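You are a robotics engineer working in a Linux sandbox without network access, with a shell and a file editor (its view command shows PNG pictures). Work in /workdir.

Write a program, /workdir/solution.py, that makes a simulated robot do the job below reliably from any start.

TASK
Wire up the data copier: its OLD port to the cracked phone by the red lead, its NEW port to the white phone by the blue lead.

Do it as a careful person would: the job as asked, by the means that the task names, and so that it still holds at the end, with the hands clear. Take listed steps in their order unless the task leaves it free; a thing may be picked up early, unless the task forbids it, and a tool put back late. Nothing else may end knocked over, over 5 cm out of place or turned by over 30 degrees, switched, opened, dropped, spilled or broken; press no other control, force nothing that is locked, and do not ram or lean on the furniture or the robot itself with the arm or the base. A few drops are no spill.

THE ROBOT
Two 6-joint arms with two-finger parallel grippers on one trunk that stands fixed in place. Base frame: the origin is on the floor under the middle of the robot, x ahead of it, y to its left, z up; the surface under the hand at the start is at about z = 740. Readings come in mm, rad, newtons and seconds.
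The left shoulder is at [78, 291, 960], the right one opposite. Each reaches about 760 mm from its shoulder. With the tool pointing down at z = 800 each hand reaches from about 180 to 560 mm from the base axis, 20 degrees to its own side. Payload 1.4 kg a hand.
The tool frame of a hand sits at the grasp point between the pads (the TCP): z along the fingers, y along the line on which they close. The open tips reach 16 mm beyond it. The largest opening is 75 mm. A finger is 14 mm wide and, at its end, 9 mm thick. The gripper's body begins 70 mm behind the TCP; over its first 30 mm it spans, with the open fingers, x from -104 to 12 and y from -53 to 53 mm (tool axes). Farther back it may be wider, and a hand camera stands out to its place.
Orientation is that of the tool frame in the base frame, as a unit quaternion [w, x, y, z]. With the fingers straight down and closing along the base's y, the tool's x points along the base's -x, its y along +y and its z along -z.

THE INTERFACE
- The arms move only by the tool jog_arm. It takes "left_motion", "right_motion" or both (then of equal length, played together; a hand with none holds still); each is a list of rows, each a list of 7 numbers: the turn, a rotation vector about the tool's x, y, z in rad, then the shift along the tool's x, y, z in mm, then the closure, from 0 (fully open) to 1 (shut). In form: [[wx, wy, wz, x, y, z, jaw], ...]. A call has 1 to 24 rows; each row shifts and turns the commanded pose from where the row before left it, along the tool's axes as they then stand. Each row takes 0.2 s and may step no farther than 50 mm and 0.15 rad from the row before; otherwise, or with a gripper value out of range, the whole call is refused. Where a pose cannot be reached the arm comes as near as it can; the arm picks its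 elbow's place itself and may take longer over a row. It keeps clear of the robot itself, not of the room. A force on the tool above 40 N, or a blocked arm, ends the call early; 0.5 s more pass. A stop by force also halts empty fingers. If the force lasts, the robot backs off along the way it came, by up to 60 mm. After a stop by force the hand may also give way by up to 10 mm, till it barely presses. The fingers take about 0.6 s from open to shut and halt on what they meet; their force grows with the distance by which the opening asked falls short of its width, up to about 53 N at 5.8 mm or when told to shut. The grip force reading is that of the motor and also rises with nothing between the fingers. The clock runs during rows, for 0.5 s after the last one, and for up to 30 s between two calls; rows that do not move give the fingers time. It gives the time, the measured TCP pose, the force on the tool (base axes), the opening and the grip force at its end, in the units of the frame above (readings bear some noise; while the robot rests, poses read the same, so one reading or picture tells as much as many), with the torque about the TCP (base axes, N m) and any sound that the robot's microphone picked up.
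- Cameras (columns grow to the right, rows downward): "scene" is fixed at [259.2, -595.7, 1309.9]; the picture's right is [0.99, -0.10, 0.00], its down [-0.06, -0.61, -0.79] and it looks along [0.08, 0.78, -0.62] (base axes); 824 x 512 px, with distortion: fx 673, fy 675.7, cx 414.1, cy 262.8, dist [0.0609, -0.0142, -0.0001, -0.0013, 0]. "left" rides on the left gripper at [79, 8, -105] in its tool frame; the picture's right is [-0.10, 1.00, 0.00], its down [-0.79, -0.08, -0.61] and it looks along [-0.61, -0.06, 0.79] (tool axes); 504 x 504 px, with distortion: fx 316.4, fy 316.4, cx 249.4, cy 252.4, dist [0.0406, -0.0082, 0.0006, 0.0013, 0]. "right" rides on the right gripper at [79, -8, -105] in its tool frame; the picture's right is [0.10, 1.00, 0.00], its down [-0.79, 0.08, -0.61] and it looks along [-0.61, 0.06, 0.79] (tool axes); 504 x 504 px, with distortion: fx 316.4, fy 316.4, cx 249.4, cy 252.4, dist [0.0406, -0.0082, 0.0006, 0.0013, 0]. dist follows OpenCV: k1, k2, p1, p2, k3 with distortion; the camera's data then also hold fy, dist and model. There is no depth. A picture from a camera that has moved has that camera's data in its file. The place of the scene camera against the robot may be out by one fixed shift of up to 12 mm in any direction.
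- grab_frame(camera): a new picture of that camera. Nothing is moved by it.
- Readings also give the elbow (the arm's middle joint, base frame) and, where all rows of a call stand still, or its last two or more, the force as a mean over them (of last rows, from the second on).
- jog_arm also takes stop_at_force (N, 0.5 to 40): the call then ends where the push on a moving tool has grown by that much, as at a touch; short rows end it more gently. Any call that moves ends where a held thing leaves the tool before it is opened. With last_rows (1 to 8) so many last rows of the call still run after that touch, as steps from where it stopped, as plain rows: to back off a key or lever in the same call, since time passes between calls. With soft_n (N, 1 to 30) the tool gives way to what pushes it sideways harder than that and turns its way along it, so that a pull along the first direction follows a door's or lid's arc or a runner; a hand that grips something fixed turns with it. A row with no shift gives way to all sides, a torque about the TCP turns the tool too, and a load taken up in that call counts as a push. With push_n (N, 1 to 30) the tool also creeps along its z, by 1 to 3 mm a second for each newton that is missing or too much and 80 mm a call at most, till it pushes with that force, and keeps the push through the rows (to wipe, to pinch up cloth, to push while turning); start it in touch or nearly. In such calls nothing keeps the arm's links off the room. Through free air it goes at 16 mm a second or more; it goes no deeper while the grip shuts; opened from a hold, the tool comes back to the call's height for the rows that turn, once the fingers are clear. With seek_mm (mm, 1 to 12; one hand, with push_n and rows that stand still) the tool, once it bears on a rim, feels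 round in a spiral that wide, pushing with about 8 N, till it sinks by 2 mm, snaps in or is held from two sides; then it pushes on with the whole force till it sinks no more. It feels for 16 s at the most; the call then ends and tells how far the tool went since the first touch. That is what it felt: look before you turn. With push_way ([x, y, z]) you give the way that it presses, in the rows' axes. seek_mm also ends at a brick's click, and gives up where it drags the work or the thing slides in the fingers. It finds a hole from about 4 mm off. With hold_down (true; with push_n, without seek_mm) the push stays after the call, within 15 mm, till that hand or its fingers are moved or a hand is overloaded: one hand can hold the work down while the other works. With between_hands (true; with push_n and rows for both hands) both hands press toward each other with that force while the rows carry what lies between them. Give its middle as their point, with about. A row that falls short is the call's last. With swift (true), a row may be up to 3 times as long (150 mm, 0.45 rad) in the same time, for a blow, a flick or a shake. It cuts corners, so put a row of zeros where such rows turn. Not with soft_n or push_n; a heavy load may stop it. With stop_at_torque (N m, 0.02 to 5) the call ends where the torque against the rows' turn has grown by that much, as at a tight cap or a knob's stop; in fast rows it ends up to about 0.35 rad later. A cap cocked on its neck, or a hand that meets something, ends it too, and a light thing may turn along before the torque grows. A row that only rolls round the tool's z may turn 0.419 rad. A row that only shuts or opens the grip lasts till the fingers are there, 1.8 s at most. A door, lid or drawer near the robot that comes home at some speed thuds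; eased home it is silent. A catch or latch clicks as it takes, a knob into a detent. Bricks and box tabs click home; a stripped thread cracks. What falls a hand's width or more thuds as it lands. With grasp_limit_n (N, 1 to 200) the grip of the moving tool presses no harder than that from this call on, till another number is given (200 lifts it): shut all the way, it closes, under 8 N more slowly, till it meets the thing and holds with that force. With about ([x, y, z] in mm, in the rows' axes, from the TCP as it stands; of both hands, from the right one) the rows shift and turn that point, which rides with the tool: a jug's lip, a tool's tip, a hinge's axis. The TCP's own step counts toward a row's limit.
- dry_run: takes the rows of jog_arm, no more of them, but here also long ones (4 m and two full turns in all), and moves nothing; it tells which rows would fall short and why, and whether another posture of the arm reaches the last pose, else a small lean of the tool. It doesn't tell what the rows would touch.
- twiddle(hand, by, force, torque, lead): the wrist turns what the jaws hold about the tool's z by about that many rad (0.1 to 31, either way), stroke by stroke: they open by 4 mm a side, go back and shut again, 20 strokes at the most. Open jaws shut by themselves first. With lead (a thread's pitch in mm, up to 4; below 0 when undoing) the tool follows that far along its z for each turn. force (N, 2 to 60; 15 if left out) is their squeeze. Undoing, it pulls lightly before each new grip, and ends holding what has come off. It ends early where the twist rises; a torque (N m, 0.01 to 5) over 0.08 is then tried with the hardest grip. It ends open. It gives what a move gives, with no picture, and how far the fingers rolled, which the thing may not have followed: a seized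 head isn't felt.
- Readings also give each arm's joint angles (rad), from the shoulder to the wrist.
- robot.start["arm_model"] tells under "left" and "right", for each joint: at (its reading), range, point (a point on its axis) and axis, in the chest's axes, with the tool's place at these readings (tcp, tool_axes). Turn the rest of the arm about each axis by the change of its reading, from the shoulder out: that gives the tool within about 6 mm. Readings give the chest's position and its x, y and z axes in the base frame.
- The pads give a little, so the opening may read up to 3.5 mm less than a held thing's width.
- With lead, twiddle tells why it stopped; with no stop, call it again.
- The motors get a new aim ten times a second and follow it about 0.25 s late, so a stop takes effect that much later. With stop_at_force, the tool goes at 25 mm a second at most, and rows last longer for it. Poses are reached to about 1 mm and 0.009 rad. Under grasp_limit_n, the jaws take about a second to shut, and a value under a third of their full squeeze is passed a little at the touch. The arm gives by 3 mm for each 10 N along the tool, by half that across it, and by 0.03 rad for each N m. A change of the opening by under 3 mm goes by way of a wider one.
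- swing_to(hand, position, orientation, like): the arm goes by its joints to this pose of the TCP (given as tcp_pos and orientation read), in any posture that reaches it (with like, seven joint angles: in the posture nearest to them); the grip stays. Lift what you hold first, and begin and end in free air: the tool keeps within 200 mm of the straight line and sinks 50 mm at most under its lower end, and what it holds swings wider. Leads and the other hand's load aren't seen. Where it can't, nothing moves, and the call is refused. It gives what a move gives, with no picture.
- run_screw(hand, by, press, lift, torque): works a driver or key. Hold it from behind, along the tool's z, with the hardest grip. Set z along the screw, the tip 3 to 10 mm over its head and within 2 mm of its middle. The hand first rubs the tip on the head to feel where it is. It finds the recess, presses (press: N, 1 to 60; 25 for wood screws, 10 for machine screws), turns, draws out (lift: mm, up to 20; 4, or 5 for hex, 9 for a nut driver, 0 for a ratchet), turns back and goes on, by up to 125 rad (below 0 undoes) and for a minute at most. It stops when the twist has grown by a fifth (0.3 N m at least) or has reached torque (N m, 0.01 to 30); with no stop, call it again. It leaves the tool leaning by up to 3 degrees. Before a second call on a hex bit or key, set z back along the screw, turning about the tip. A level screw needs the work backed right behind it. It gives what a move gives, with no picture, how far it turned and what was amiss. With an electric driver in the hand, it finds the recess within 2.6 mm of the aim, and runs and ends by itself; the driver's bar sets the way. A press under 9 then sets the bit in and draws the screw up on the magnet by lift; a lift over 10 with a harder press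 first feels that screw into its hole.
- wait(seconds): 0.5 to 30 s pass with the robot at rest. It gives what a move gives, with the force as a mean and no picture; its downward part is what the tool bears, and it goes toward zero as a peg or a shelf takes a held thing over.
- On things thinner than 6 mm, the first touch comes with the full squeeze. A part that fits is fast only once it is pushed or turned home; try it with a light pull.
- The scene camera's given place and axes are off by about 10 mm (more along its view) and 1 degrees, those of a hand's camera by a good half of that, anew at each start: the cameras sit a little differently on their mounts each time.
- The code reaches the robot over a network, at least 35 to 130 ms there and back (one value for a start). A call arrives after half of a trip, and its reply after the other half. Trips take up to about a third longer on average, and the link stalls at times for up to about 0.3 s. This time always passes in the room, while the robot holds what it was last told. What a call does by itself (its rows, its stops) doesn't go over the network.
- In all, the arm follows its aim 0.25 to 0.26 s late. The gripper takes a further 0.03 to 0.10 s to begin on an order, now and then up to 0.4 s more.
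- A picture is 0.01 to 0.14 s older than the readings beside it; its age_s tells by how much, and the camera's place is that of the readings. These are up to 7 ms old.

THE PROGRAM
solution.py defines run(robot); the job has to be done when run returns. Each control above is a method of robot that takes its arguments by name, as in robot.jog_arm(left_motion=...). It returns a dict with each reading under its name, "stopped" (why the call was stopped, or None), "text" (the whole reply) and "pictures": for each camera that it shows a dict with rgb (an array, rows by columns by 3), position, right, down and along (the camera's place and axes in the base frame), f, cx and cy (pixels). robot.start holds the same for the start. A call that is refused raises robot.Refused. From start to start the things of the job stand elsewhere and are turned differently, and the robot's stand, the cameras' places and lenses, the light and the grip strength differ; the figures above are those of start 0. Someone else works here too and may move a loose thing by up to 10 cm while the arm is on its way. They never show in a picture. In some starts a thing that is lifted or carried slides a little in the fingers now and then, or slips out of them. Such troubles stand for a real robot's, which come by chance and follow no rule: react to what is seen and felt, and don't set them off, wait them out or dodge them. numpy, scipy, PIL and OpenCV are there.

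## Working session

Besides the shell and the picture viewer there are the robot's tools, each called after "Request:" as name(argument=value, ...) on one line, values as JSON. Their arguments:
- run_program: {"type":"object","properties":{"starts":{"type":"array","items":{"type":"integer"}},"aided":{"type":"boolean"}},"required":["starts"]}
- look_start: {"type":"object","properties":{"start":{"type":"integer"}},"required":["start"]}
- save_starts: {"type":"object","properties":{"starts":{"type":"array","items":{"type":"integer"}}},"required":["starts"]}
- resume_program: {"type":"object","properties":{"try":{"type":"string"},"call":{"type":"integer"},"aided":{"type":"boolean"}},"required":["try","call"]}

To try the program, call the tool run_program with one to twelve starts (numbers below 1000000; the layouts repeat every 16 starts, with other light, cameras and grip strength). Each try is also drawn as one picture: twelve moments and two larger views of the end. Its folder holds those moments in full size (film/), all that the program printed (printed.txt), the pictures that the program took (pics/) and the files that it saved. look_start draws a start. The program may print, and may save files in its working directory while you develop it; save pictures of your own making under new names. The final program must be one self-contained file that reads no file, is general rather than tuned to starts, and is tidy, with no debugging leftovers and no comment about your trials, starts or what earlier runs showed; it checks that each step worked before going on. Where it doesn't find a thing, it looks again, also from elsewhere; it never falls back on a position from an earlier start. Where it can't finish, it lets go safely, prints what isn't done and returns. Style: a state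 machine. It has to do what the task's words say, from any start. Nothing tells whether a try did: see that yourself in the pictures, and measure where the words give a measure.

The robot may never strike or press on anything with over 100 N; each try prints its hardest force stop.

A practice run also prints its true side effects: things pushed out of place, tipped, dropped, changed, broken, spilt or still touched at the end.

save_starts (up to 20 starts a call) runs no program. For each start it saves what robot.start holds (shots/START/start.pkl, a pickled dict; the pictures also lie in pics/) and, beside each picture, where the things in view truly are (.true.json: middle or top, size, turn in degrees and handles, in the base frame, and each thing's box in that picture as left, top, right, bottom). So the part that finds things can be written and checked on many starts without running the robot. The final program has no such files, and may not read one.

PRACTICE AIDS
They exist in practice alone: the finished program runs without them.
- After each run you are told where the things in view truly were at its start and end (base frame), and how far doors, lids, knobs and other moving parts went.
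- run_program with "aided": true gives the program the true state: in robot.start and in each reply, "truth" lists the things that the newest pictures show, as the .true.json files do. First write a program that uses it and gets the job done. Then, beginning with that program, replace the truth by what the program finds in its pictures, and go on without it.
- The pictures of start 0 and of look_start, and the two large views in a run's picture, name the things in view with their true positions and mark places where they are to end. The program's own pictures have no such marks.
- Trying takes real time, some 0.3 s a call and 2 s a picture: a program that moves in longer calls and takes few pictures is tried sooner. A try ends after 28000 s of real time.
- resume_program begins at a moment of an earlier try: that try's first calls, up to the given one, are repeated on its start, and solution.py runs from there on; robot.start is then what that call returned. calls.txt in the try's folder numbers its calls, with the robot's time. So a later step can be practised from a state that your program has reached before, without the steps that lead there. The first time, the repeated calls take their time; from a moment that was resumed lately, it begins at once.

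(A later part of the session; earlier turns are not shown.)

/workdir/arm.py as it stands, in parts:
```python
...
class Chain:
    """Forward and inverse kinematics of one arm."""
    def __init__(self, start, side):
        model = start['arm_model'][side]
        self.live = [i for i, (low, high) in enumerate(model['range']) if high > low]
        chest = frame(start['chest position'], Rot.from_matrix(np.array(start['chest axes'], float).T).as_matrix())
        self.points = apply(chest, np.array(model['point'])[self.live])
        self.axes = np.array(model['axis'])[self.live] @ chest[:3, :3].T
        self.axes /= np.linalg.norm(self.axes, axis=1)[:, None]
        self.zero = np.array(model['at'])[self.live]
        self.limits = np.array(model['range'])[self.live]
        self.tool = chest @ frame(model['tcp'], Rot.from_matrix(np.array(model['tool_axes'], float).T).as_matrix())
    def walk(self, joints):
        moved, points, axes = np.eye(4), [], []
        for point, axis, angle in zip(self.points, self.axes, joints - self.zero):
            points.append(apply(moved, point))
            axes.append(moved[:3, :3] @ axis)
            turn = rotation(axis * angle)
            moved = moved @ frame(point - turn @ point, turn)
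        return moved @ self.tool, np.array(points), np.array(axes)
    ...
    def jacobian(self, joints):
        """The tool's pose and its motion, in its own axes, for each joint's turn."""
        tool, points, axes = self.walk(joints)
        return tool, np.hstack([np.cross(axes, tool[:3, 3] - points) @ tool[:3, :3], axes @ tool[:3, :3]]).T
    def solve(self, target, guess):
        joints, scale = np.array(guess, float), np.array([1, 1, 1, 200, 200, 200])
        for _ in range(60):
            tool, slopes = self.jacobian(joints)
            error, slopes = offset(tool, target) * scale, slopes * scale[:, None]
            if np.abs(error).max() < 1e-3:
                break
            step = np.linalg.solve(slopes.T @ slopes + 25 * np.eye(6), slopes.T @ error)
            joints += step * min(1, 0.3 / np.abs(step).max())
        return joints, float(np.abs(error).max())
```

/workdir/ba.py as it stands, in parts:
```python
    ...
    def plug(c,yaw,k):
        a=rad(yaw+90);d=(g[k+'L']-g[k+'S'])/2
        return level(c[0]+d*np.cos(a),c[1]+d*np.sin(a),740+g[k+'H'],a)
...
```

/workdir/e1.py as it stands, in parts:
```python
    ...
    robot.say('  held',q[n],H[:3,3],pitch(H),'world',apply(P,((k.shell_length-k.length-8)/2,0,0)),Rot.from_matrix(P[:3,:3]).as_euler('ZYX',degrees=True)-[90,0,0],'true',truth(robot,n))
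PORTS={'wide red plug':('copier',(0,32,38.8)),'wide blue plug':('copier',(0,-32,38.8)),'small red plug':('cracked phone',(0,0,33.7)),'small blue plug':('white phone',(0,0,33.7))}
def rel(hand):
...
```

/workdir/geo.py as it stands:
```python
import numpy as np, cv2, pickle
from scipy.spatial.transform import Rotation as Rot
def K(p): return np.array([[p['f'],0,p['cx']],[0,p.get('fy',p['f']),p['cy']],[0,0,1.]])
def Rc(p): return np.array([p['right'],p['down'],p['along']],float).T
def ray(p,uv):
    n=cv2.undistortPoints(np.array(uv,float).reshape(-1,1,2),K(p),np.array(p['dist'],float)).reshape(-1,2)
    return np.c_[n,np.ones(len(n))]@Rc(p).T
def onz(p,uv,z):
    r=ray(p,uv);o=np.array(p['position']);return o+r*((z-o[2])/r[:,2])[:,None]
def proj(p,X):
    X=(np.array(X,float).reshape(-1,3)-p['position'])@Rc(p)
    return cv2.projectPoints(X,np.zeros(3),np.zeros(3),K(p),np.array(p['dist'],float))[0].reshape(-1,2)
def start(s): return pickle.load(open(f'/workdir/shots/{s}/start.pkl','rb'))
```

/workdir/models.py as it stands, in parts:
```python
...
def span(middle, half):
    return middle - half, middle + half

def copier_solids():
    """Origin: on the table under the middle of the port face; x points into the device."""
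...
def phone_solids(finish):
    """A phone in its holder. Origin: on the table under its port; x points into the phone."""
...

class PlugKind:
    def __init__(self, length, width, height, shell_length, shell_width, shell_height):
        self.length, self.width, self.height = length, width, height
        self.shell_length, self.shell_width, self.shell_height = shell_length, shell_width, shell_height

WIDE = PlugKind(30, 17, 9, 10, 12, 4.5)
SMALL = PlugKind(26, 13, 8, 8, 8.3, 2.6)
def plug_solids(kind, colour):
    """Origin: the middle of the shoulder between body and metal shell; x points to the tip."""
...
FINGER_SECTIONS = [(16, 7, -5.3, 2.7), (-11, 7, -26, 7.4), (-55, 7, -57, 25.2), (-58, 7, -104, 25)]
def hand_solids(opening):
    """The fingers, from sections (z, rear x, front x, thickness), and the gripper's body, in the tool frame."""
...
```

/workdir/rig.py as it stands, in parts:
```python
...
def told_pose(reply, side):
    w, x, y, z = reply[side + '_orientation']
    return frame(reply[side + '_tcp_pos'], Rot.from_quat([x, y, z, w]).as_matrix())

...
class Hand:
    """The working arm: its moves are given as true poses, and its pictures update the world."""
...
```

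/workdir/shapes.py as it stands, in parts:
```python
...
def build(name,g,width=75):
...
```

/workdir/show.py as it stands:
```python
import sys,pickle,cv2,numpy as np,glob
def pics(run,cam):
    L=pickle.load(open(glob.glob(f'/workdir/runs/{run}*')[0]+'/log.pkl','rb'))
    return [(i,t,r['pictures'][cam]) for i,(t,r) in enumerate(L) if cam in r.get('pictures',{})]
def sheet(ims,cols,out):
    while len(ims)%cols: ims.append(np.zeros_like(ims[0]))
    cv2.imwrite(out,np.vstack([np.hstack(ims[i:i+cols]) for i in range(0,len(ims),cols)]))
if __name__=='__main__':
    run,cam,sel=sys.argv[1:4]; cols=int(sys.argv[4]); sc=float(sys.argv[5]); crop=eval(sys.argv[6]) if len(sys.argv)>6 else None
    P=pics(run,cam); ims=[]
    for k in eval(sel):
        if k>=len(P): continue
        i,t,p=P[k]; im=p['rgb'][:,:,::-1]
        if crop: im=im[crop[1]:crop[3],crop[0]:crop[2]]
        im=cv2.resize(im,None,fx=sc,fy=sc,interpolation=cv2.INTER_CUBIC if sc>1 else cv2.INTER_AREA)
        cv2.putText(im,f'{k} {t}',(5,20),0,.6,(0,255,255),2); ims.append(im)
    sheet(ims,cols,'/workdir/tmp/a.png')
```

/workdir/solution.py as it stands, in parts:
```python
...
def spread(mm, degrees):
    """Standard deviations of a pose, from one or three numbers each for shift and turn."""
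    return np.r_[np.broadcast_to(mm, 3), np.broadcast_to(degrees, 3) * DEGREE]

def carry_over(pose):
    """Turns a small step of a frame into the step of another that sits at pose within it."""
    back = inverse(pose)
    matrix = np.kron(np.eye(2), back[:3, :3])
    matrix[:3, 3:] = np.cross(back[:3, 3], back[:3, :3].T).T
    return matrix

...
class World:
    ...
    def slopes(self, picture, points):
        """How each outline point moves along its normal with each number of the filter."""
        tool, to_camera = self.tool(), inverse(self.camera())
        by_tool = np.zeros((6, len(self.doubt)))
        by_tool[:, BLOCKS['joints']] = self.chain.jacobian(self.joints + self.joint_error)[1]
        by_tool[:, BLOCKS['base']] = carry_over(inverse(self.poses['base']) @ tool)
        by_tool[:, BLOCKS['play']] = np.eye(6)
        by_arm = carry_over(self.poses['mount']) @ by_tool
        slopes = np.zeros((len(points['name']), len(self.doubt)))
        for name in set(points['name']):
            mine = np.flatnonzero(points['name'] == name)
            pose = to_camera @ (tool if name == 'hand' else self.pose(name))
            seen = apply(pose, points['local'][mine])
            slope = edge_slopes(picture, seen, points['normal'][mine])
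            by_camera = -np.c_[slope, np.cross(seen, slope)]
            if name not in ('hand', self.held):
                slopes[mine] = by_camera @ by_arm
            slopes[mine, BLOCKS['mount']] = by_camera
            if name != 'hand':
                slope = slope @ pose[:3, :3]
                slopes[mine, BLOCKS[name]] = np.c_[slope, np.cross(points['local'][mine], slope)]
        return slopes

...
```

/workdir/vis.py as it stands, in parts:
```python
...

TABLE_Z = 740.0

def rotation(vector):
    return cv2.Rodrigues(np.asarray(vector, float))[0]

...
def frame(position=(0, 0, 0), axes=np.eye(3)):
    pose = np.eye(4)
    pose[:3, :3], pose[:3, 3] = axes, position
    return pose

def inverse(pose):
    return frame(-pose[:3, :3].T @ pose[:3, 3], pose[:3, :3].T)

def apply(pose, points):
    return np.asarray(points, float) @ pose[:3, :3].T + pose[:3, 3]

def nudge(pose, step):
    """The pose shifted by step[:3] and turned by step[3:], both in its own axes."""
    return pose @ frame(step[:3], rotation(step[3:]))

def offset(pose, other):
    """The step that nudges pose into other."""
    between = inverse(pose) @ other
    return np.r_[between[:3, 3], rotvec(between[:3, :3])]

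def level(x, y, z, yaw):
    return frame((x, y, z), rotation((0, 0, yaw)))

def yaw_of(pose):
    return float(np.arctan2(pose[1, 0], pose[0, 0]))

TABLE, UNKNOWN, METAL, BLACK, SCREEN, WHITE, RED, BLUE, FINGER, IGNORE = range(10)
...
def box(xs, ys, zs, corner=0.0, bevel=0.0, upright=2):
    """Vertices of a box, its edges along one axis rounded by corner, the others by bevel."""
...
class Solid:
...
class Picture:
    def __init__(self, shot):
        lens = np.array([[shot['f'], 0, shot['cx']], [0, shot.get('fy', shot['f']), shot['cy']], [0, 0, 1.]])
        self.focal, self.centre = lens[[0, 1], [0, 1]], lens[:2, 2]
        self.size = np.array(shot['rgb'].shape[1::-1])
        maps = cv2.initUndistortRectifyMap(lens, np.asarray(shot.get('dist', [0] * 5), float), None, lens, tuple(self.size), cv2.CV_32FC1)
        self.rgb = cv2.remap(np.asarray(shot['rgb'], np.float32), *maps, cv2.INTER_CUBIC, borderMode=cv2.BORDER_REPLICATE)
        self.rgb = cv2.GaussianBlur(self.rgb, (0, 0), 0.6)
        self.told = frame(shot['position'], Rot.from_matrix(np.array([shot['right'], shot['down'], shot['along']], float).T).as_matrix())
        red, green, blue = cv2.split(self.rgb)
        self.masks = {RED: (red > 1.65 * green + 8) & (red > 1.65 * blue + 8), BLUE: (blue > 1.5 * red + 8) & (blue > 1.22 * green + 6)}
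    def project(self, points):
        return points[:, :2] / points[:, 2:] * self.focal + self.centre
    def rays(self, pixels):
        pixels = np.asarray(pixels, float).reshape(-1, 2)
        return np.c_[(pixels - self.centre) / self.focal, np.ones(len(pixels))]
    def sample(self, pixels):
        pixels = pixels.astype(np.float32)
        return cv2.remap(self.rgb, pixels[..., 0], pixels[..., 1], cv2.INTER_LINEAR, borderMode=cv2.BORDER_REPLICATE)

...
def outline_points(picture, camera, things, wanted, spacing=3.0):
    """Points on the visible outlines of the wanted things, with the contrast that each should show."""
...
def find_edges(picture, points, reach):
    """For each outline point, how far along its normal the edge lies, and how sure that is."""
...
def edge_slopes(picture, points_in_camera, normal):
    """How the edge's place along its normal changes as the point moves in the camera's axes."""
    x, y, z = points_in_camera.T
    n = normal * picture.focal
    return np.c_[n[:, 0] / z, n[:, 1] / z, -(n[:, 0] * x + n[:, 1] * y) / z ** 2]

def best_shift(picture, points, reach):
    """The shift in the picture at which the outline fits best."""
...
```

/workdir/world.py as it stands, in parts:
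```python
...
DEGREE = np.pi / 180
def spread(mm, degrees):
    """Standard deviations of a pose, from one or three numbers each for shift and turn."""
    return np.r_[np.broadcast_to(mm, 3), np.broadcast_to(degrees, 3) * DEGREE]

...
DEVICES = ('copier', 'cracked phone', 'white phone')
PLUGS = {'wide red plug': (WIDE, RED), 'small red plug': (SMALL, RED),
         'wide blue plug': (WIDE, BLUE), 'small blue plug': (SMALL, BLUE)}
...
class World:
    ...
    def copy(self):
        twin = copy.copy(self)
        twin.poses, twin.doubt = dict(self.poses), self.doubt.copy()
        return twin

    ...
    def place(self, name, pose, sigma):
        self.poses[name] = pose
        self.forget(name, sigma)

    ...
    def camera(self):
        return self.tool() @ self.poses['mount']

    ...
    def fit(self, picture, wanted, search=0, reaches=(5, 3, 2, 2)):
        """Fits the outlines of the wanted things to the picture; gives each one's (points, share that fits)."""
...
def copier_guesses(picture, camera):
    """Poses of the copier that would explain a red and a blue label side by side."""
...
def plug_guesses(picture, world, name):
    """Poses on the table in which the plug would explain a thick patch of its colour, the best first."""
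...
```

View /workdir/tmp/a.png

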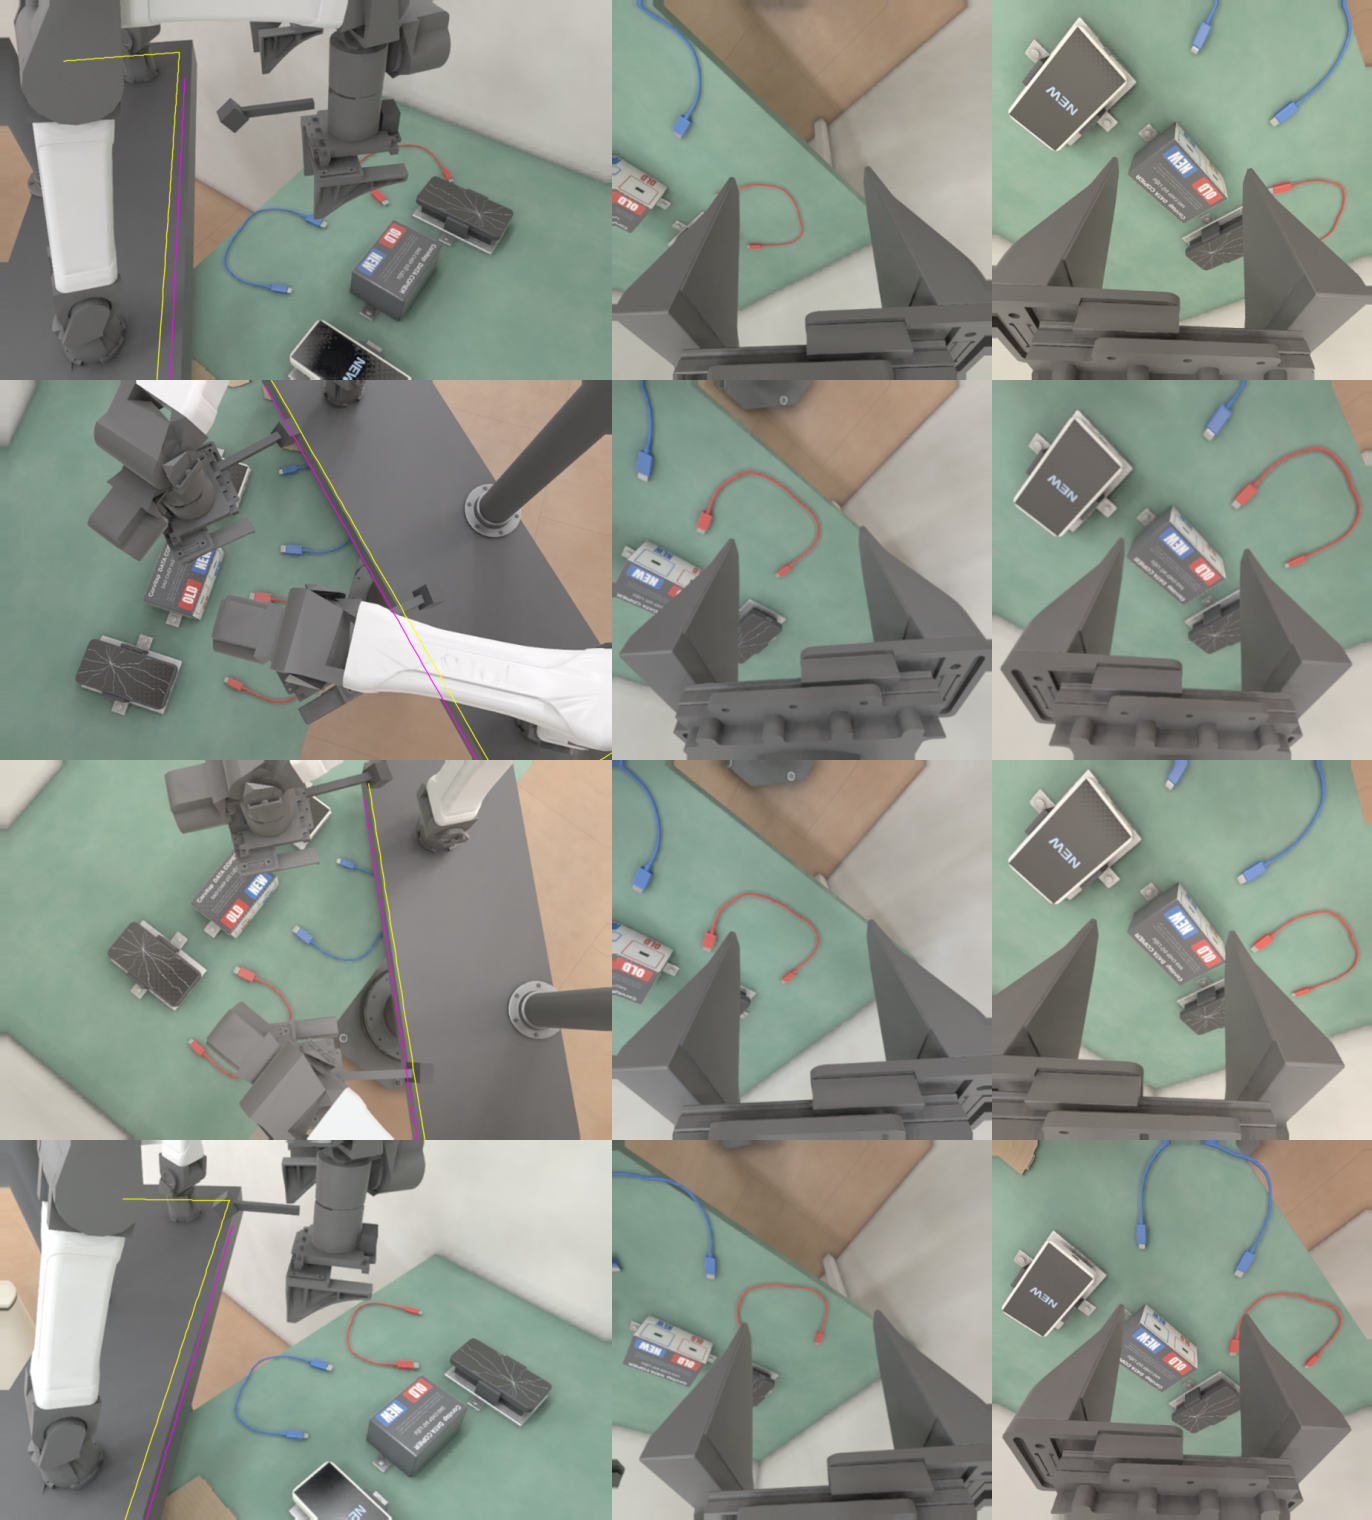

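```bash
cd /workdir && cat > t11.py <<'E'
import pickle,numpy as np,cv2
from rig import *
np.set_printoptions(precision=0,suppress=True,linewidth=200)
A=[]
for s in range(16):
    st=pickle.load(open(f'shots/{s}/start.pkl','rb'));p=Picture(st['pictures']['scene']);cam=p.told;xs=np.arange(300,60,-1.);res=[]
    for y in np.arange(-260,0,10):
        P=np.c_[xs,xs*0+y,xs*0+860];px=p.project(apply(inverse(cam),P))
        if (px<0).any() or (px>p.size).any():continue
        c=p.sample(px[None])[0];g=(c[:,1]-c[:,0])/c[:,1]>.13
        if g.any() and not g[-1]:res.append(xs[np.flatnonzero(g)[-1]])
    if res:
        x=np.percentile(res,25);c=cam[:3,3];k=(c[0]-x)/(c[2]-860);print(s,c,len(res),x,round(k,2),np.std(res).round(1));A.append((k,x))
E
python3 t11.py; python3 - <<'E'
import pickle
st=pickle.load(open('/workdir/shots/0/start.pkl','rb'));print(st['arm_model'].keys(),st['arm_model']['left'].keys(),st['arm_model']['left']['point'])
E
```

```text
0 [ 259. -596. 1310.] 23 173.5 0.19 40.7
1 [ 281. -617. 1390.] 17 186.0 0.18 37.1
2 [ 232. -613. 1323.] 24 155.0 0.17 46.9
3 [ 903. -170. 1427.] 19 211.0 1.22 30.2
4 [ 336.  120. 1641.] 26 165.0 0.22 8.5
5 [ 310.  126. 1747.] 26 155.0 0.17 6.0
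6 [ 300.  -45. 1668.] 24 164.0 0.17 27.4
7 [ 361. -663. 1365.] 8 236.5 0.25 23.5
8 [ 762. -178. 1514.] 24 224.0 0.82 20.7
9 [ 364. -585. 1375.] 18 186.25 0.35 41.1
10 [ 134. -666. 1137.] 18 171.75 -0.14 44.1
11 [ 778.  -96. 1520.] 21 235.0 0.82 24.4
12 [ 536. -474. 1444.] 23 185.0 0.6 35.4
13 [ 425. -545. 1423.] 21 192.0 0.41 31.2
14 [  -4.  661. 1084.] 13 213.0 -0.97 30.8
15 [ 177. -664. 1277.] 21 166.0 0.03 43.6Traceback (most recent call last):
  File "<stdin>", line 2, in <module>
KeyError: 'arm_model'
```

```bash
cd /workdir
cat geo.py | grep -n "def start" -A8; cat > t12.py <<'E'
import json,glob,pickle,numpy as np
from rig import *
from geo import start
np.set_printoptions(precision=0,suppress=True,linewidth=200)
lay=pickle.load(open('tmp/layouts.pkl','rb'))
class R:pass
for s in range(16):
    r=R();r.start=start(s)
    if 'arm_model' not in r.start:r.start['arm_model']=pickle.load(open('runs/006_start0/log.pkl','rb'))[0][1]['arm_model']
    h=Hand(r,'right');w=h.world;pic=Picture(r.start['pictures']['right']);w.fit(pic,['hand'],15)
    O=copier_guesses(pic,w.camera())[0];w.place('copier',O,spread((30,30,.01),(.01,.01,6)));q=w.fit(pic,['copier'],10,(8,6,4,3,2,2))
    for n,y in(('cracked phone',185),('white phone',-185)):w.place(n,w.poses['copier']@frame((0,y,0)),spread((1,1,.01),(.01,.01,.3)))
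    q=w.fit(pic,DEVICES,6);O=w.poses['copier'];res=[]
    for n,(k,c) in PLUGS.items():
        for P in plug_guesses(pic,w,n):
            t=w.copy();t.place(n,P,spread((6,6,0.5),(2,2,12)));f=t.fit(pic,[n],0,(6,4,3,2,2))[n]
            c=apply(inverse(O)@t.poses[n],((k.shell_length-k.length-8)/2,0,0));e=np.array(lay[s][n][:2])-apply(level(0,0,0,-np.pi/4),c)[:2]
            if f[1]>.7 and np.linalg.norm(e-O[:2,3])<45:res.append(e);break
    lay[s]['O']=np.median(res,0);print(s,O[:2,3],round(yaw_of(O)/DEGREE),'true',lay[s]['O'],len(res),np.ptp(res,axis=0),'white port',lay[s]['O']-130.8)
pickle.dump(lay,open('tmp/layouts2.pkl','wb'))
E
python3 t12.py
```

```text
13:def start(s): return pickle.load(open(f'/workdir/shots/{s}/start.pkl','rb'))
0 [455. -89.] -43 true [445. -91.] 2 [1. 0.] white port [ 314. -222.]
1 [ 447. -163.] -45 true [ 445. -162.] 3 [1. 0.] white port [ 314. -293.]
2 [ 413. -121.] -42 true [ 409. -128.] 3 [3. 4.] white port [ 279. -258.]
3 [ 441. -148.] -40 true [ 444. -162.] 2 [1. 0.] white port [ 313. -293.]
4 [ 402. -119.] -43 true [ 409. -127.] 3 [0. 1.] white port [ 278. -258.]
5 [ 420. -129.] -44 true [ 410. -126.] 2 [0. 1.] white port [ 279. -257.]
6 [ 378. -240.] -48 true [ 373. -233.] 4 [1. 1.] white port [ 243. -364.]
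7 [ 488. -190.] -43 true [ 480. -197.] 3 [2. 2.] white port [ 349. -328.]
8 [ 382. -167.] -46 true [ 374. -162.] 2 [0. 1.] white port [ 243. -293.]
9 [ 476. -108.] -41 true [ 480. -127.] 4 [1. 2.] white port [ 349. -258.]
10 [475. -51.] -43 true [480. -56.] 3 [1. 0.] white port [ 349. -187.]
11 [482. -56.] -44 true [480. -56.] 1 [0. 0.] white port [ 349. -186.]
12 [446. -86.] -44 true [445. -91.] 3 [2. 1.] white port [ 314. -222.]
13 [ 421. -134.] -46 true [ 409. -126.] 3 [1. 1.] white port [ 278. -257.]
14 [475. -70.] -45 true [482. -58.] 1 [0. 0.] white port [ 351. -189.]
15 [ 414. -130.] -47 true [ 409. -128.] 3 [1. 0.] white port [ 278. -259.]
```

```bash
cd /workdir && cat > t11.py <<'E'
import pickle,numpy as np,cv2
from rig import *
from show import sheet
ims=[]
def cyl(c,r,z0,z1):
    a=np.arange(12)*np.pi/6;return np.vstack([np.c_[c+r*np.cos(a),r*np.sin(a),a*0+z] for z in(z0,z1)])
for s,side in((1,'right'),(0,'right'),(10,'right'),(15,'right')):
    st=pickle.load(open(f'shots/{s}/start.pkl','rb'));p=Picture(st['pictures']['scene']);T=told_pose(st,side);cam=p.told
    im=np.ascontiguousarray((255*(p.rgb.clip(0,255)/255)**.6).astype(np.uint8)[:,:,::-1]);im=cv2.resize(im,None,fx=2,fy=2,interpolation=cv2.INTER_CUBIC)
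    M=inverse(T)@Picture(st['pictures'][side]).told
    parts=[apply(M,box((-12,12),(-12,12),(-24,0))),box((-104,12),(-53,53),(-100,-70)),cyl(-44,30,-100,-165),box((-10,80),(-10,10),(-135,-120))]+[x.vertices for x in hand_solids(75)[1:]]
    for v in parts:
        cv2.polylines(im,[cv2.convexHull((2*p.project(apply(inverse(cam)@T,v))).astype(np.int32))],True,(0,255,255),1,cv2.LINE_AA)
    c=(2*p.project(apply(inverse(cam)@T,[[-10,0,-100]]))[0]).astype(int);im=cv2.copyMakeBorder(im,300,300,350,350,0)
    ims.append(im[c[1]:c[1]+600,c[0]:c[0]+700])
sheet(ims,2,'tmp/a.png')
E
python3 t11.py
```

```text
(no output)
```

View /workdir/tmp/a.png

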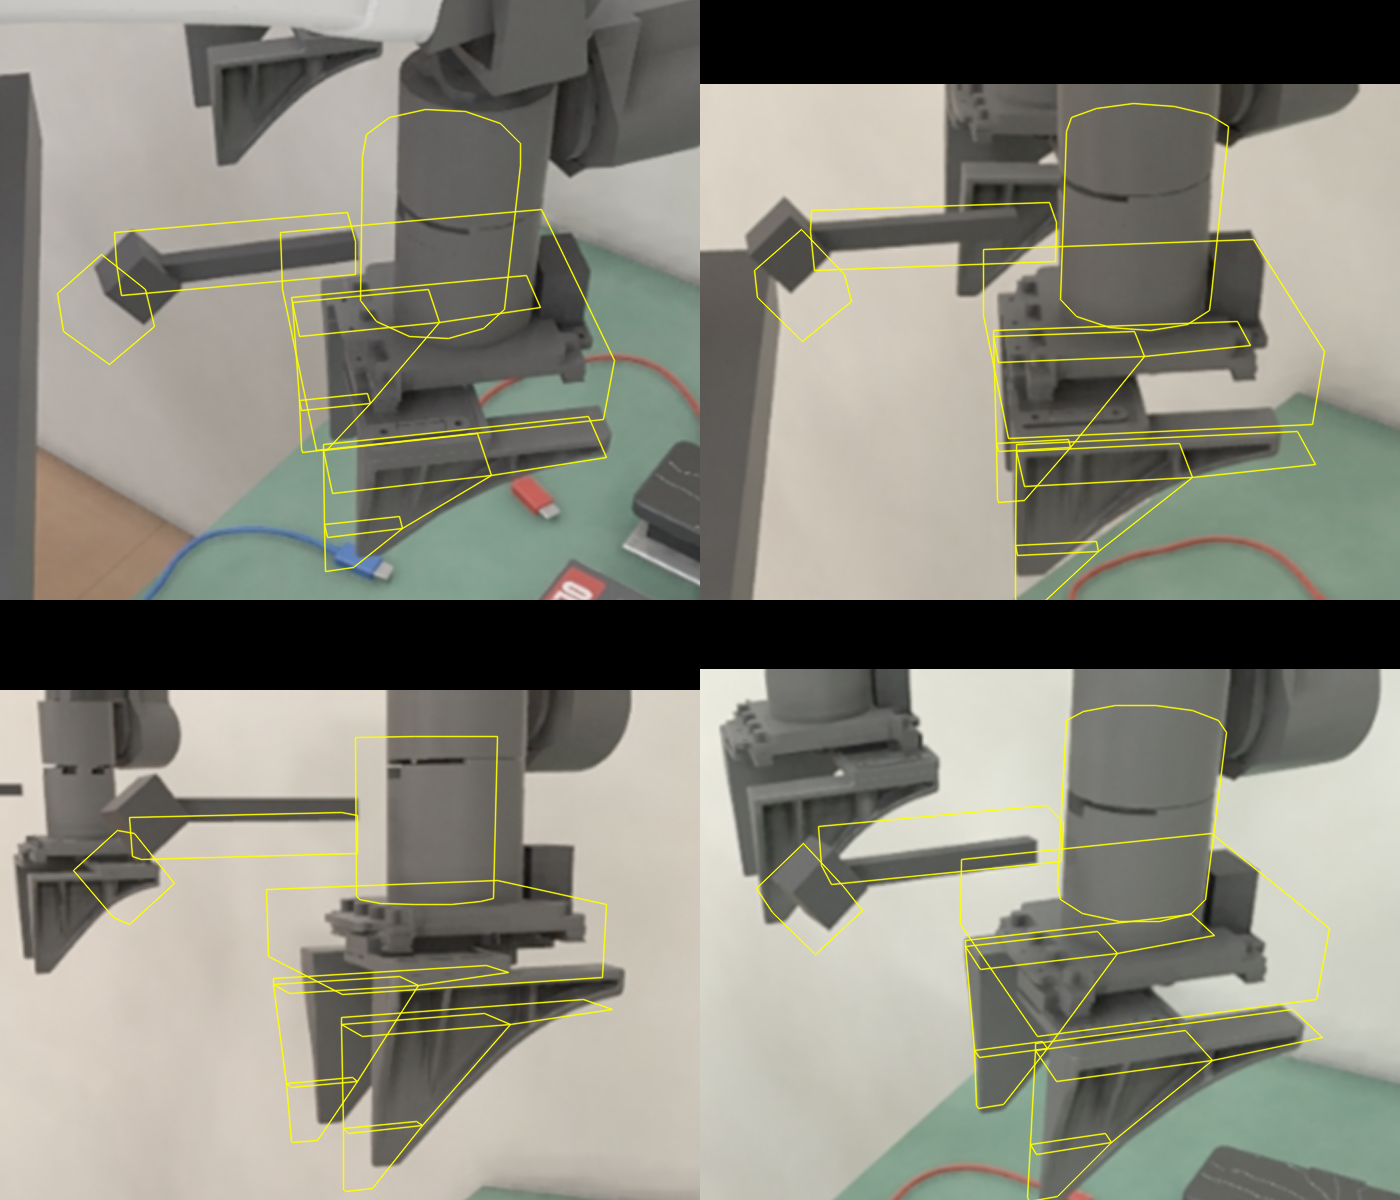

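```bash
cd /workdir && python3 - <<'E'
import pickle,glob
for f in sorted(glob.glob('runs/00[234]*/log.pkl')):
    L=pickle.load(open(f,'rb'))
    for i,(n,r) in enumerate(L):
        if isinstance(r,dict) and (r.get('stopped') or 'short' in r.get('text','')):print(f,i,n,r.get('stopped'),r.get('left_tcp_pos'),r.get('left_orientation'),r.get('left_contact_force'),[l[:250] for l in r['text'].split('\n') if 'short' in l])
E
cat runs/002*/printed.txt runs/003*/printed.txt | cut -c1-220 | head -40
```

```text
runs/003_start0/log.pkl 1 go None [298.5, 151.2, 980.7] [0.003, 0.002, 1.0, -0.006] [-0.7, 0.4, -1.1] ['right hand out of reach, approached as far as the arm can: row 10 (row 10: joint 4 at its end (1 is at the shoulder); short by 21.0 mm and 0.035 rad)']
dict_keys(['stopped', 'text', 't', 'left_tcp_pos', 'left_orientation', 'left_contact_force', 'left_ft_torque', 'left_width', 'left_gripper_force', 'left_joint angles', 'left_elbow', 'right_tcp_pos', 'right_orientation', 
{'left': {'at': [0.48468, 0.17017, 0.0, 1.63729, 1.32244, 1.56364, 0.48084], 'range': [[-2.58309, 3.01942], [-1.53589, 2.05949], [0.0, 0.0], [0.03491, 3.05433], [-1.53589, 1.53589], [0.03491, 3.10669], [-2.05949, 2.05949
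go t 2.2 pos [ 299.3 -421.8 1000. ] err [-0.7 -1.8  0. ] rot [-0.34 -0.34 -0.34] F [-1.6, 1.4, -1.2] w 75.1 0.0 None []
t: 2.2
left_tcp_pos: [298.5, 151.3, 980.7]
left_orientation: [0.003, 0.002, 1.0, -0.006]
left_contact_force: [-0.5, 0.2, -1.0]
left_ft_torque: [0.03, 0.0, 0.03]
left_width: 75.0
left_gripper_force: 0.0
left_joint angles: [0.485, 0.169, 0.0, 1.637, 1.323, 1.564, 0.48]
left_elbow: [117.7, 270.6, 1220.1]
right_tcp_pos: [299.3, -421.8, 1000.0]
right_orientation: [0.003, 0.003, 1.0, -0.003]
right_contact_force: [-1.6, 1.4, -1.2]
right_ft_torque: [-0.02, -0.03, -0.03]
right_width: 75.1
right_gripper_force: 0.0
right_joint angles: [-0.405, 0.14, 0.0, 1.597, 1.398, 1.574, -0.398]
right_elbow: [112.2, -323.9, 1219.6]
right joints allow a turn about the tool's z of: [2.618, -1.571]
chest position: [1.1, -0.3, 959.4]
chest axes: [[1.0, 0.0, 0.0], [0.0, 1.0, 0.0], [0.0, 0.0, 1.0]]
dict_keys(['stopped', 'text', 't', 'left_tcp_pos', 'left_orientation', 'left_contact_force', 'left_ft_torque', 'left_width', 'left_gripper_force', 'left_joint angles', 'left_elbow', 'right_tcp_pos', 'right_orientation', 
taken
dict_keys(['stopped', 'text', 'taken', 'truth', 'pictures'])
{'stopped': None, 'text': 'every row is in reach', 'every row is in reach': '', 'truth': [{'name': 'red data lead', 'centre': [439.0, 135.0, 742.0], 'corners': [[370.0, 125.0, 742.0], [384.0, 47.0, 744.0], [535.0, 102.0,
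{'stopped': None, 'text': "left hand would fall short: row 3 (row 3: the arm would meet the robot's body; short by 119.0 mm and 0.157 rad; no clear posture reaches the last pose from here)", 'left hand would fall short':
go t 4.5 pos [401.4 -31.3 905.4] err [ 1.4 -1.3  5.4] rot [-0.27 -0.43  0.17] F [-4.8, 5.1, -1.7] w 75.0 0.1 None []
[0.771, 0.88, 0.0, 0.85, 1.229, 1.573, -0.01]
go t 6.1 pos [397.8 -31.4 849.4] err [-2.2 -1.4 -0.6] rot [ 0.5   0.16 -0.11] F [4.5, -3.6, -1.2] w 75.0 0.1 None []
[0.775, 0.518, 0.0, 1.78, 0.239, 1.567, -0.012]
go t 8.0 pos [400.8 -36.9 801.3] err [ 0.8 -1.9  1.3] rot [-0.07 -0.27 -0.12] F [-0.4, -0.6, 0.6] w 75.0 0.1 None []
[0.778, 0.623, 0.0, 1.831, 0.072, 1.569, -0.009]
go t 8.9 pos [421.  -47.5 785.5] err [ 1.  -2.5  0.5] rot [-0.15 -0.59  0.15] F [-4.0, 3.7, 1.4] w 75.0 0.2 None []
[0.763, 0.726, 0.0, 1.726, 0.068, 1.56, -0.021]
go t 10.0 pos [417.4 -44.9 777.5] err [-2.6  0.1 -7.5] rot [0.83 0.45 0.22] F [1.6, -0.9, -1.6] w 75.0 0.0 None []
[0.764, 0.693, 0.0, 1.929, -0.25, 1.564, -0.017]
go t 11.4 pos [419.4 -47.3 782.6] err [-0.6 -2.3 -2.4] rot [-0.06  0.08 -0.16] F [-1.2, 1.5, 0.8] w 75.0 0.0 None []
[0.833, 0.695, 0.0, 1.899, -0.197, 1.843, 0.288]
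```

```bash
cd /workdir
cat > t11.py <<'E'
import pickle,numpy as np,cv2,json
from rig import *
from show import sheet
lay=pickle.load(open('tmp/layouts2.pkl','rb'));ims=[]
for s,c,z in((0,'scene',740),(9,'scene',740),(10,'scene',740),(1,'scene',740),(1,'left',0),(9,'left',0),(4,'left',0),(6,'scene',0)):
    st=pickle.load(open(f'shots/{s}/start.pkl','rb'));p=Picture(st['pictures'][c]);O=level(*lay[s]['O'],z,-np.pi/4)
    u,v=np.meshgrid(np.arange(-500,500,2.5),np.arange(800,-400,-2.5));P=apply(inverse(p.told)@O,np.c_[u.ravel(),v.ravel(),u.ravel()*0])
    im=np.ascontiguousarray(cv2.remap(p.rgb,*p.project(P).reshape(*u.shape,2).astype(np.float32).transpose(2,0,1),cv2.INTER_LINEAR).clip(0,255).astype(np.uint8)[:,:,::-1])
    for k in range(-400,801,200):
        cv2.line(im,(0,int((800-k)/2.5)),(400,int((800-k)/2.5)),(0,255,255));cv2.line(im,(int((k+500)/2.5),0),(int((k+500)/2.5),480),(0,255,255));cv2.putText(im,str(k),(0,int((800-k)/2.5)),0,.4,(0,0,255))
    cv2.putText(im,f'{s} {c} z{z}',(150,15),0,.5,(255,0,0));ims.append(im)
sheet(ims,4,'tmp/a.png')
d=json.load(open('shots/0/pics/000_scene.true.json'));print([t for t in (d['things'] if isinstance(d,dict) else d) if 'red data' in t['name']])
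E
python3 t11.py
```

```text
[{'name': 'red data lead', 'centre': [439.0, 135.0, 742.0], 'corners': [[370.0, 125.0, 742.0], [384.0, 47.0, 744.0], [535.0, 102.0, 744.0], [500.0, 174.0, 742.0]], 'top_z': 744.0, 'box': [442, 226, 568, 289]}]
```

View /workdir/tmp/a.png

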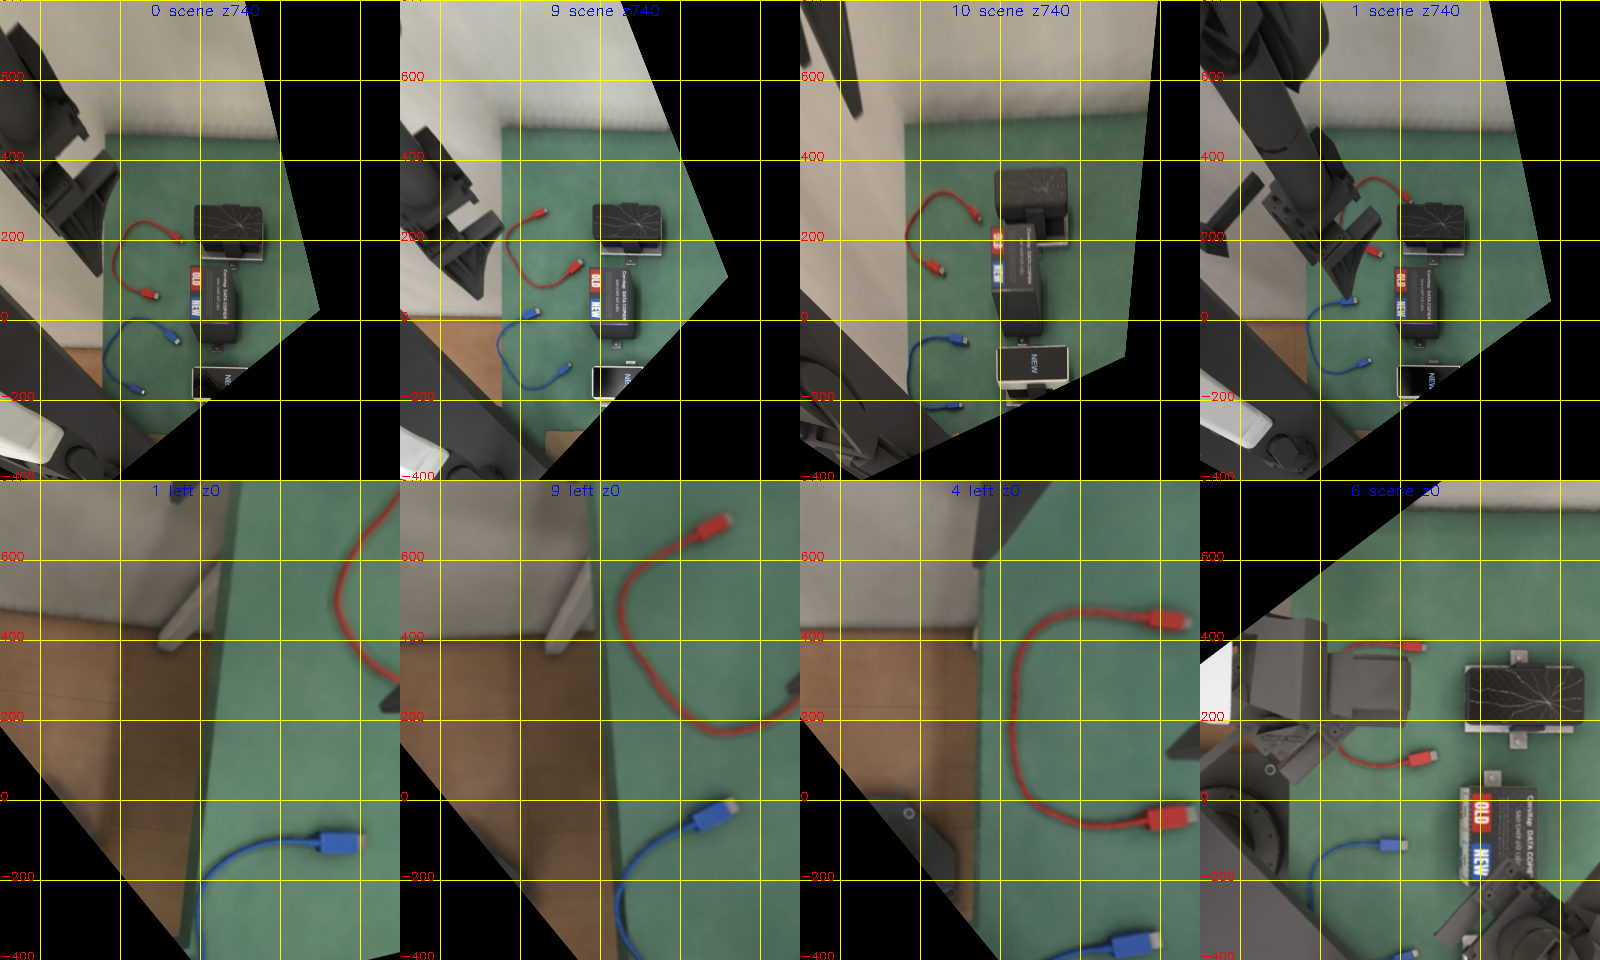

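```bash
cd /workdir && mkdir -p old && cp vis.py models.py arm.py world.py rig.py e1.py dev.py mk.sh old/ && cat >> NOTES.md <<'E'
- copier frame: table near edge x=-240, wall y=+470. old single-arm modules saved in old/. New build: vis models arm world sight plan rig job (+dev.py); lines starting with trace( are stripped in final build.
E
python3 - <<'E'
s=open('models.py').read()
s=s.replace('''class PlugKind:''','''def plate_solids():
    """The plate on which the arms stand, in the chest's frame."""
    return [Solid(box((-160, 159), span(0, 420), (-101.5, -41.5)), BLACK, 0.1)]

class PlugKind:''')
open('models.py','w').write(s)
s=open('arm.py').read()
s=s.replace('''        chest = frame(start['chest position'], Rot.from_matrix(np.array(start['chest axes'], float).T).as_matrix())
''','''        chest = frame(start['chest position'], upright_axes(start['chest axes']))
''').replace('''frame(model['tcp'], Rot.from_matrix(np.array(model['tool_axes'], float).T).as_matrix())''','''frame(model['tcp'], upright_axes(model['tool_axes']))''')
s=s.replace('''    def solve(self''','''    def facing(self, point):
        """A middling posture whose arm points toward this place."""
        now, wanted = self.tool[:2, 3] - self.points[0, :2], point[:2] - self.points[0, :2]
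        turn = np.arctan2(now[0] * wanted[1] - now[1] * wanted[0], now @ wanted)
        return np.array([self.zero[0] + turn * self.axes[0, 2], 0.6, 1.6, 0.5, 1.57, 0.0])
    def solve(self''').replace('range(60)','range(30)').replace('< 1e-3','< 0.01')
s=s.replace('upright_axes','axes_from')
open('arm.py','w').write(s)
s=open('vis.py').read()
s=s.replace('''def inverse(pose):''','''def axes_from(rows):
    """The rotation whose x, y and z axes are nearest to these three vectors."""
    return Rot.from_matrix(np.array(rows, float).T).as_matrix()

def inverse(pose):''').replace("Rot.from_matrix(np.array([shot['right'], shot['down'], shot['along']], float).T).as_matrix()","axes_from([shot['right'], shot['down'], shot['along']])")
s=s.replace("TABLE_Z = 740.0\n","TABLE_Z = 740.0\nDEGREE = np.pi / 180\n")
open('vis.py','w').write(s)
E
cat > world.py <<'E'
from vis import *
from models import *
from arm import *
import copy
from collections import namedtuple

Plug = namedtuple('Plug', 'kind colour device port partner')
PLUGS = {
    'wide red plug': Plug(WIDE, RED, 'copier', (0, 32, 38.8), 'small red plug'),
    'small red plug': Plug(SMALL, RED, 'cracked phone', (0, 0, 33.7), 'wide red plug'),
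    'wide blue plug': Plug(WIDE, BLUE, 'copier', (0, -32, 38.8), 'small blue plug'),
    'small blue plug': Plug(SMALL, BLUE, 'white phone', (0, 0, 33.7), 'wide blue plug'),
}
DEVICES = ('copier', 'cracked phone', 'white phone')
SIDES = ('left', 'right')
SOLIDS = {'plate': plate_solids(), 'copier': copier_solids(),
          'cracked phone': phone_solids(BLACK), 'white phone': phone_solids(WHITE),
          **{name: plug_solids(plug.kind, plug.colour) for name, plug in PLUGS.items()}}
ARM_PARTS = [(side, part) for side in SIDES for part in ('joints', 'base', 'play', 'mount')]
BLOCKS = {name: np.arange(6 * i, 6 * i + 6) for i, name in enumerate([*ARM_PARTS, *SOLIDS])}


def spread(mm, degrees):
    """Standard deviations of a pose, from one or three numbers each for shift and turn."""
    return np.r_[np.broadcast_to(mm, 3), np.broadcast_to(degrees, 3) * DEGREE]


PLAY = spread(1.2, 0.25)


def carry_over(pose):
    """Turns a small step of a frame into the step of another that sits at pose within it."""
    back = inverse(pose)
    matrix = np.kron(np.eye(2), back[:3, :3])
    matrix[:3, 3:] = np.cross(back[:3, 3], back[:3, :3].T).T
    return matrix


def told_pose(reply, side):
    w, x, y, z = reply[side + '_orientation']
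    return frame(reply[side + '_tcp_pos'], Rot.from_quat([x, y, z, w]).as_matrix())


class World:
    """One Kalman filter over the arms' errors, the cameras' mounts and the poses of the things.

    The pose of the held plug is kept in the frame of the tool at work, all others in the base frame.
    """

    def __init__(self, start):
        self.chains = {side: Chain(start, side) for side in SIDES}
        self.side, self.held, self.seated = 'left', None, set()
        self.poses, self.joints, self.joint_errors, self.openings = {}, {}, {}, {}
        self.doubt = np.eye(6 * len(BLOCKS))
        self.place('plate', frame(start['chest position']), spread(2, 0.1))
        for side, chain in self.chains.items():
            self.joints[side], self.joint_errors[side] = chain.zero, np.zeros(6)
            self.forget((side, 'joints'), np.full(6, 2.5 * DEGREE))
            self.place((side, 'base'), frame(chain.points[0]), spread(8, 1.5))
            self.place((side, 'play'), np.eye(4), PLAY)
            mount = inverse(told_pose(start, side)) @ Picture(start['pictures'][side]).told
            self.place((side, 'mount'), mount, spread((4, 4, 6), 0.6))
            self.follow(side, start)

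    def copy(self):
        """A twin on which a guess can be tried."""
        twin = copy.copy(self)
        twin.poses, twin.joint_errors, twin.doubt = dict(self.poses), dict(self.joint_errors), self.doubt.copy()
        return twin

    def adopt(self, twin):
        vars(self).update(vars(twin))

    def forget(self, name, sigma):
        self.doubt[BLOCKS[name]] = self.doubt[:, BLOCKS[name]] = 0
        self.loosen(name, sigma)

    def loosen(self, name, sigma):
        self.doubt[BLOCKS[name], BLOCKS[name]] += sigma ** 2

    def place(self, name, pose, sigma):
        self.poses[name] = pose
        self.forget(name, sigma)

    def follow(self, side, reply):
        """Takes in an arm's readings; the farther it went, the less its last play tells."""
        joints = np.array(reply[side + '_joint angles'])[self.chains[side].live]
        kept, play = 0.9 * np.exp(-np.abs(joints - self.joints[side]).max() / 0.3), (side, 'play')
        self.joints[side], self.openings[side] = joints, reply[side + '_width']
        self.poses[play] = nudge(np.eye(4), kept * offset(np.eye(4), self.poses[play]))
        self.doubt[BLOCKS[play]] *= kept
        self.doubt[:, BLOCKS[play]] *= kept
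        self.loosen(play, PLAY * np.sqrt(1 - kept ** 2))

    def stand(self, side):
        """How the arm truly stands against its model."""
        return self.poses[side, 'base'] @ frame(-self.chains[side].points[0])

    def tool(self, side=None, joints=None):
        """The true pose of a tool, by default of the one at work and as it now stands."""
        side = side or self.side
        joints = self.joints[side] if joints is None else joints
        return self.stand(side) @ self.chains[side].pose(joints + self.joint_errors[side]) @ self.poses[side, 'play']

    def camera(self):
        return self.tool() @ self.poses[self.side, 'mount']

    def pose(self, name):
        return self.tool() @ self.poses[name] if name == self.held else self.poses[name]

    def port(self, name):
        """The pose of this plug when it is home."""
        return self.poses[PLUGS[name].device] @ frame(PLUGS[name].port)

    def joints_for(self, side, tool):
        """The joint readings at which the tool truly has this pose, and how far they miss it."""
        chain, target = self.chains[side], inverse(self.stand(side)) @ tool @ inverse(self.poses[side, 'play'])
        joints, miss = chain.solve(target, chain.facing(target[:3, 3]))
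        return joints - self.joint_errors[side], miss

    def scene(self):
        """The names of the known things, and their solids and poses."""
        names = [name for name in SOLIDS if name in self.poses]
        things = [(SOLIDS[name], self.pose(name)) for name in names]
        return names + ['hand'], things + [(hand_solids(self.openings[self.side]), self.tool())]

    def outline(self, picture, wanted, spacing):
        names, things = self.scene()
        indices = [names.index(name) for name in wanted if name in names]
        points = outline_points(picture, self.camera(), things, indices, spacing)
        points['name'] = np.array(names)[points['thing']]
        return points

    def slopes(self, picture, points):
        """How each outline point moves along its normal with each number of the filter."""
        side, tool, to_camera = self.side, self.tool(), inverse(self.camera())
        by_tool = np.zeros((6, len(self.doubt)))
        by_tool[:, BLOCKS[side, 'joints']] = self.chains[side].jacobian(self.joints[side] + self.joint_errors[side])[1]
        by_tool[:, BLOCKS[side, 'base']] = carry_over(inverse(self.poses[side, 'base']) @ tool)
        by_tool[:, BLOCKS[side, 'play']] = np.eye(6)
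        by_arm = carry_over(self.poses[side, 'mount']) @ by_tool
        slopes = np.zeros((len(points['name']), len(self.doubt)))
        for name in sorted(set(points['name'])):
            mine = np.flatnonzero(points['name'] == name)
            pose = to_camera @ (tool if name == 'hand' else self.pose(name))
            seen = apply(pose, points['local'][mine])
            slope = edge_slopes(picture, seen, points['normal'][mine])
            by_camera = -np.c_[slope, np.cross(seen, slope)]
            if name not in ('hand', self.held):
                slopes[mine] = by_camera @ by_arm
            slopes[np.ix_(mine, BLOCKS[side, 'mount'])] = by_camera
            if name != 'hand':
                slope = slope @ pose[:3, :3]
                slopes[np.ix_(mine, BLOCKS[name])] = np.c_[slope, np.cross(points['local'][mine], slope)]
        return slopes

    def shift(self, step):
        for side in SIDES:
            self.joint_errors[side] = self.joint_errors[side] + step[BLOCKS[side, 'joints']]
        for name in self.poses:
            self.poses[name] = nudge(self.poses[name], step[BLOCKS[name]])

    def fit(self, picture, wanted, search=0, reaches=(5, 3, 2, 2)):
        """Fits the outlines of the wanted things to the picture; gives their weight and the share that fits.

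        With search, the outline is first shifted as a whole by up to that many pixels. A plug is
        fitted alone, with the camera held still, and its blurred rim may be wider or narrower all round.
        """
        alone = wanted[0] in PLUGS
        free = BLOCKS[wanted[0]] if alone else np.arange(BLOCKS[DEVICES[-1]][-1] + 1)
        prior = np.eye(len(free) + 1) * (4 if alone else 1e6)
        prior[:-1, :-1] = np.linalg.inv(self.doubt[np.ix_(free, free)])
        gone, whole = np.zeros(len(prior)), np.zeros(len(self.doubt))
        for reach in ([None] if search else []) + list(reaches):
            points = self.outline(picture, wanted, (2.0 if alone else 3.0) if reach else 5.0)
            if len(points['name']) < 8:
                return 0.0, 0.0
            if reach:
                errors, sure = find_edges(picture, points, reach)
            else:
                errors, sure, reach = points['normal'] @ best_shift(picture, points, search), 1.0, 10
            slopes, step = np.c_[self.slopes(picture, points)[:, free], np.ones(len(errors))], np.zeros(len(gone))
            for turn in range(5):
                outlier = ((errors - slopes @ step) / (0.3 * reach)) ** 2 if turn else 0
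                weights = points['weight'] * sure / (1 + outlier) / (0.5 * reach) ** 2
                knowledge = prior + slopes.T @ (slopes * weights[:, None])
                step = np.linalg.solve(knowledge, slopes.T @ (weights * errors) - prior @ gone)
            gone[:-1] += step[:-1]
            whole[free] = step[:-1]
            self.shift(whole)
        self.doubt[np.ix_(free, free)] = np.linalg.inv(knowledge)[:-1, :-1]
        fits = (np.abs(errors - slopes @ step) < 1.0) & (sure > 0.3)
        trace.last = points, errors - slopes @ step, sure
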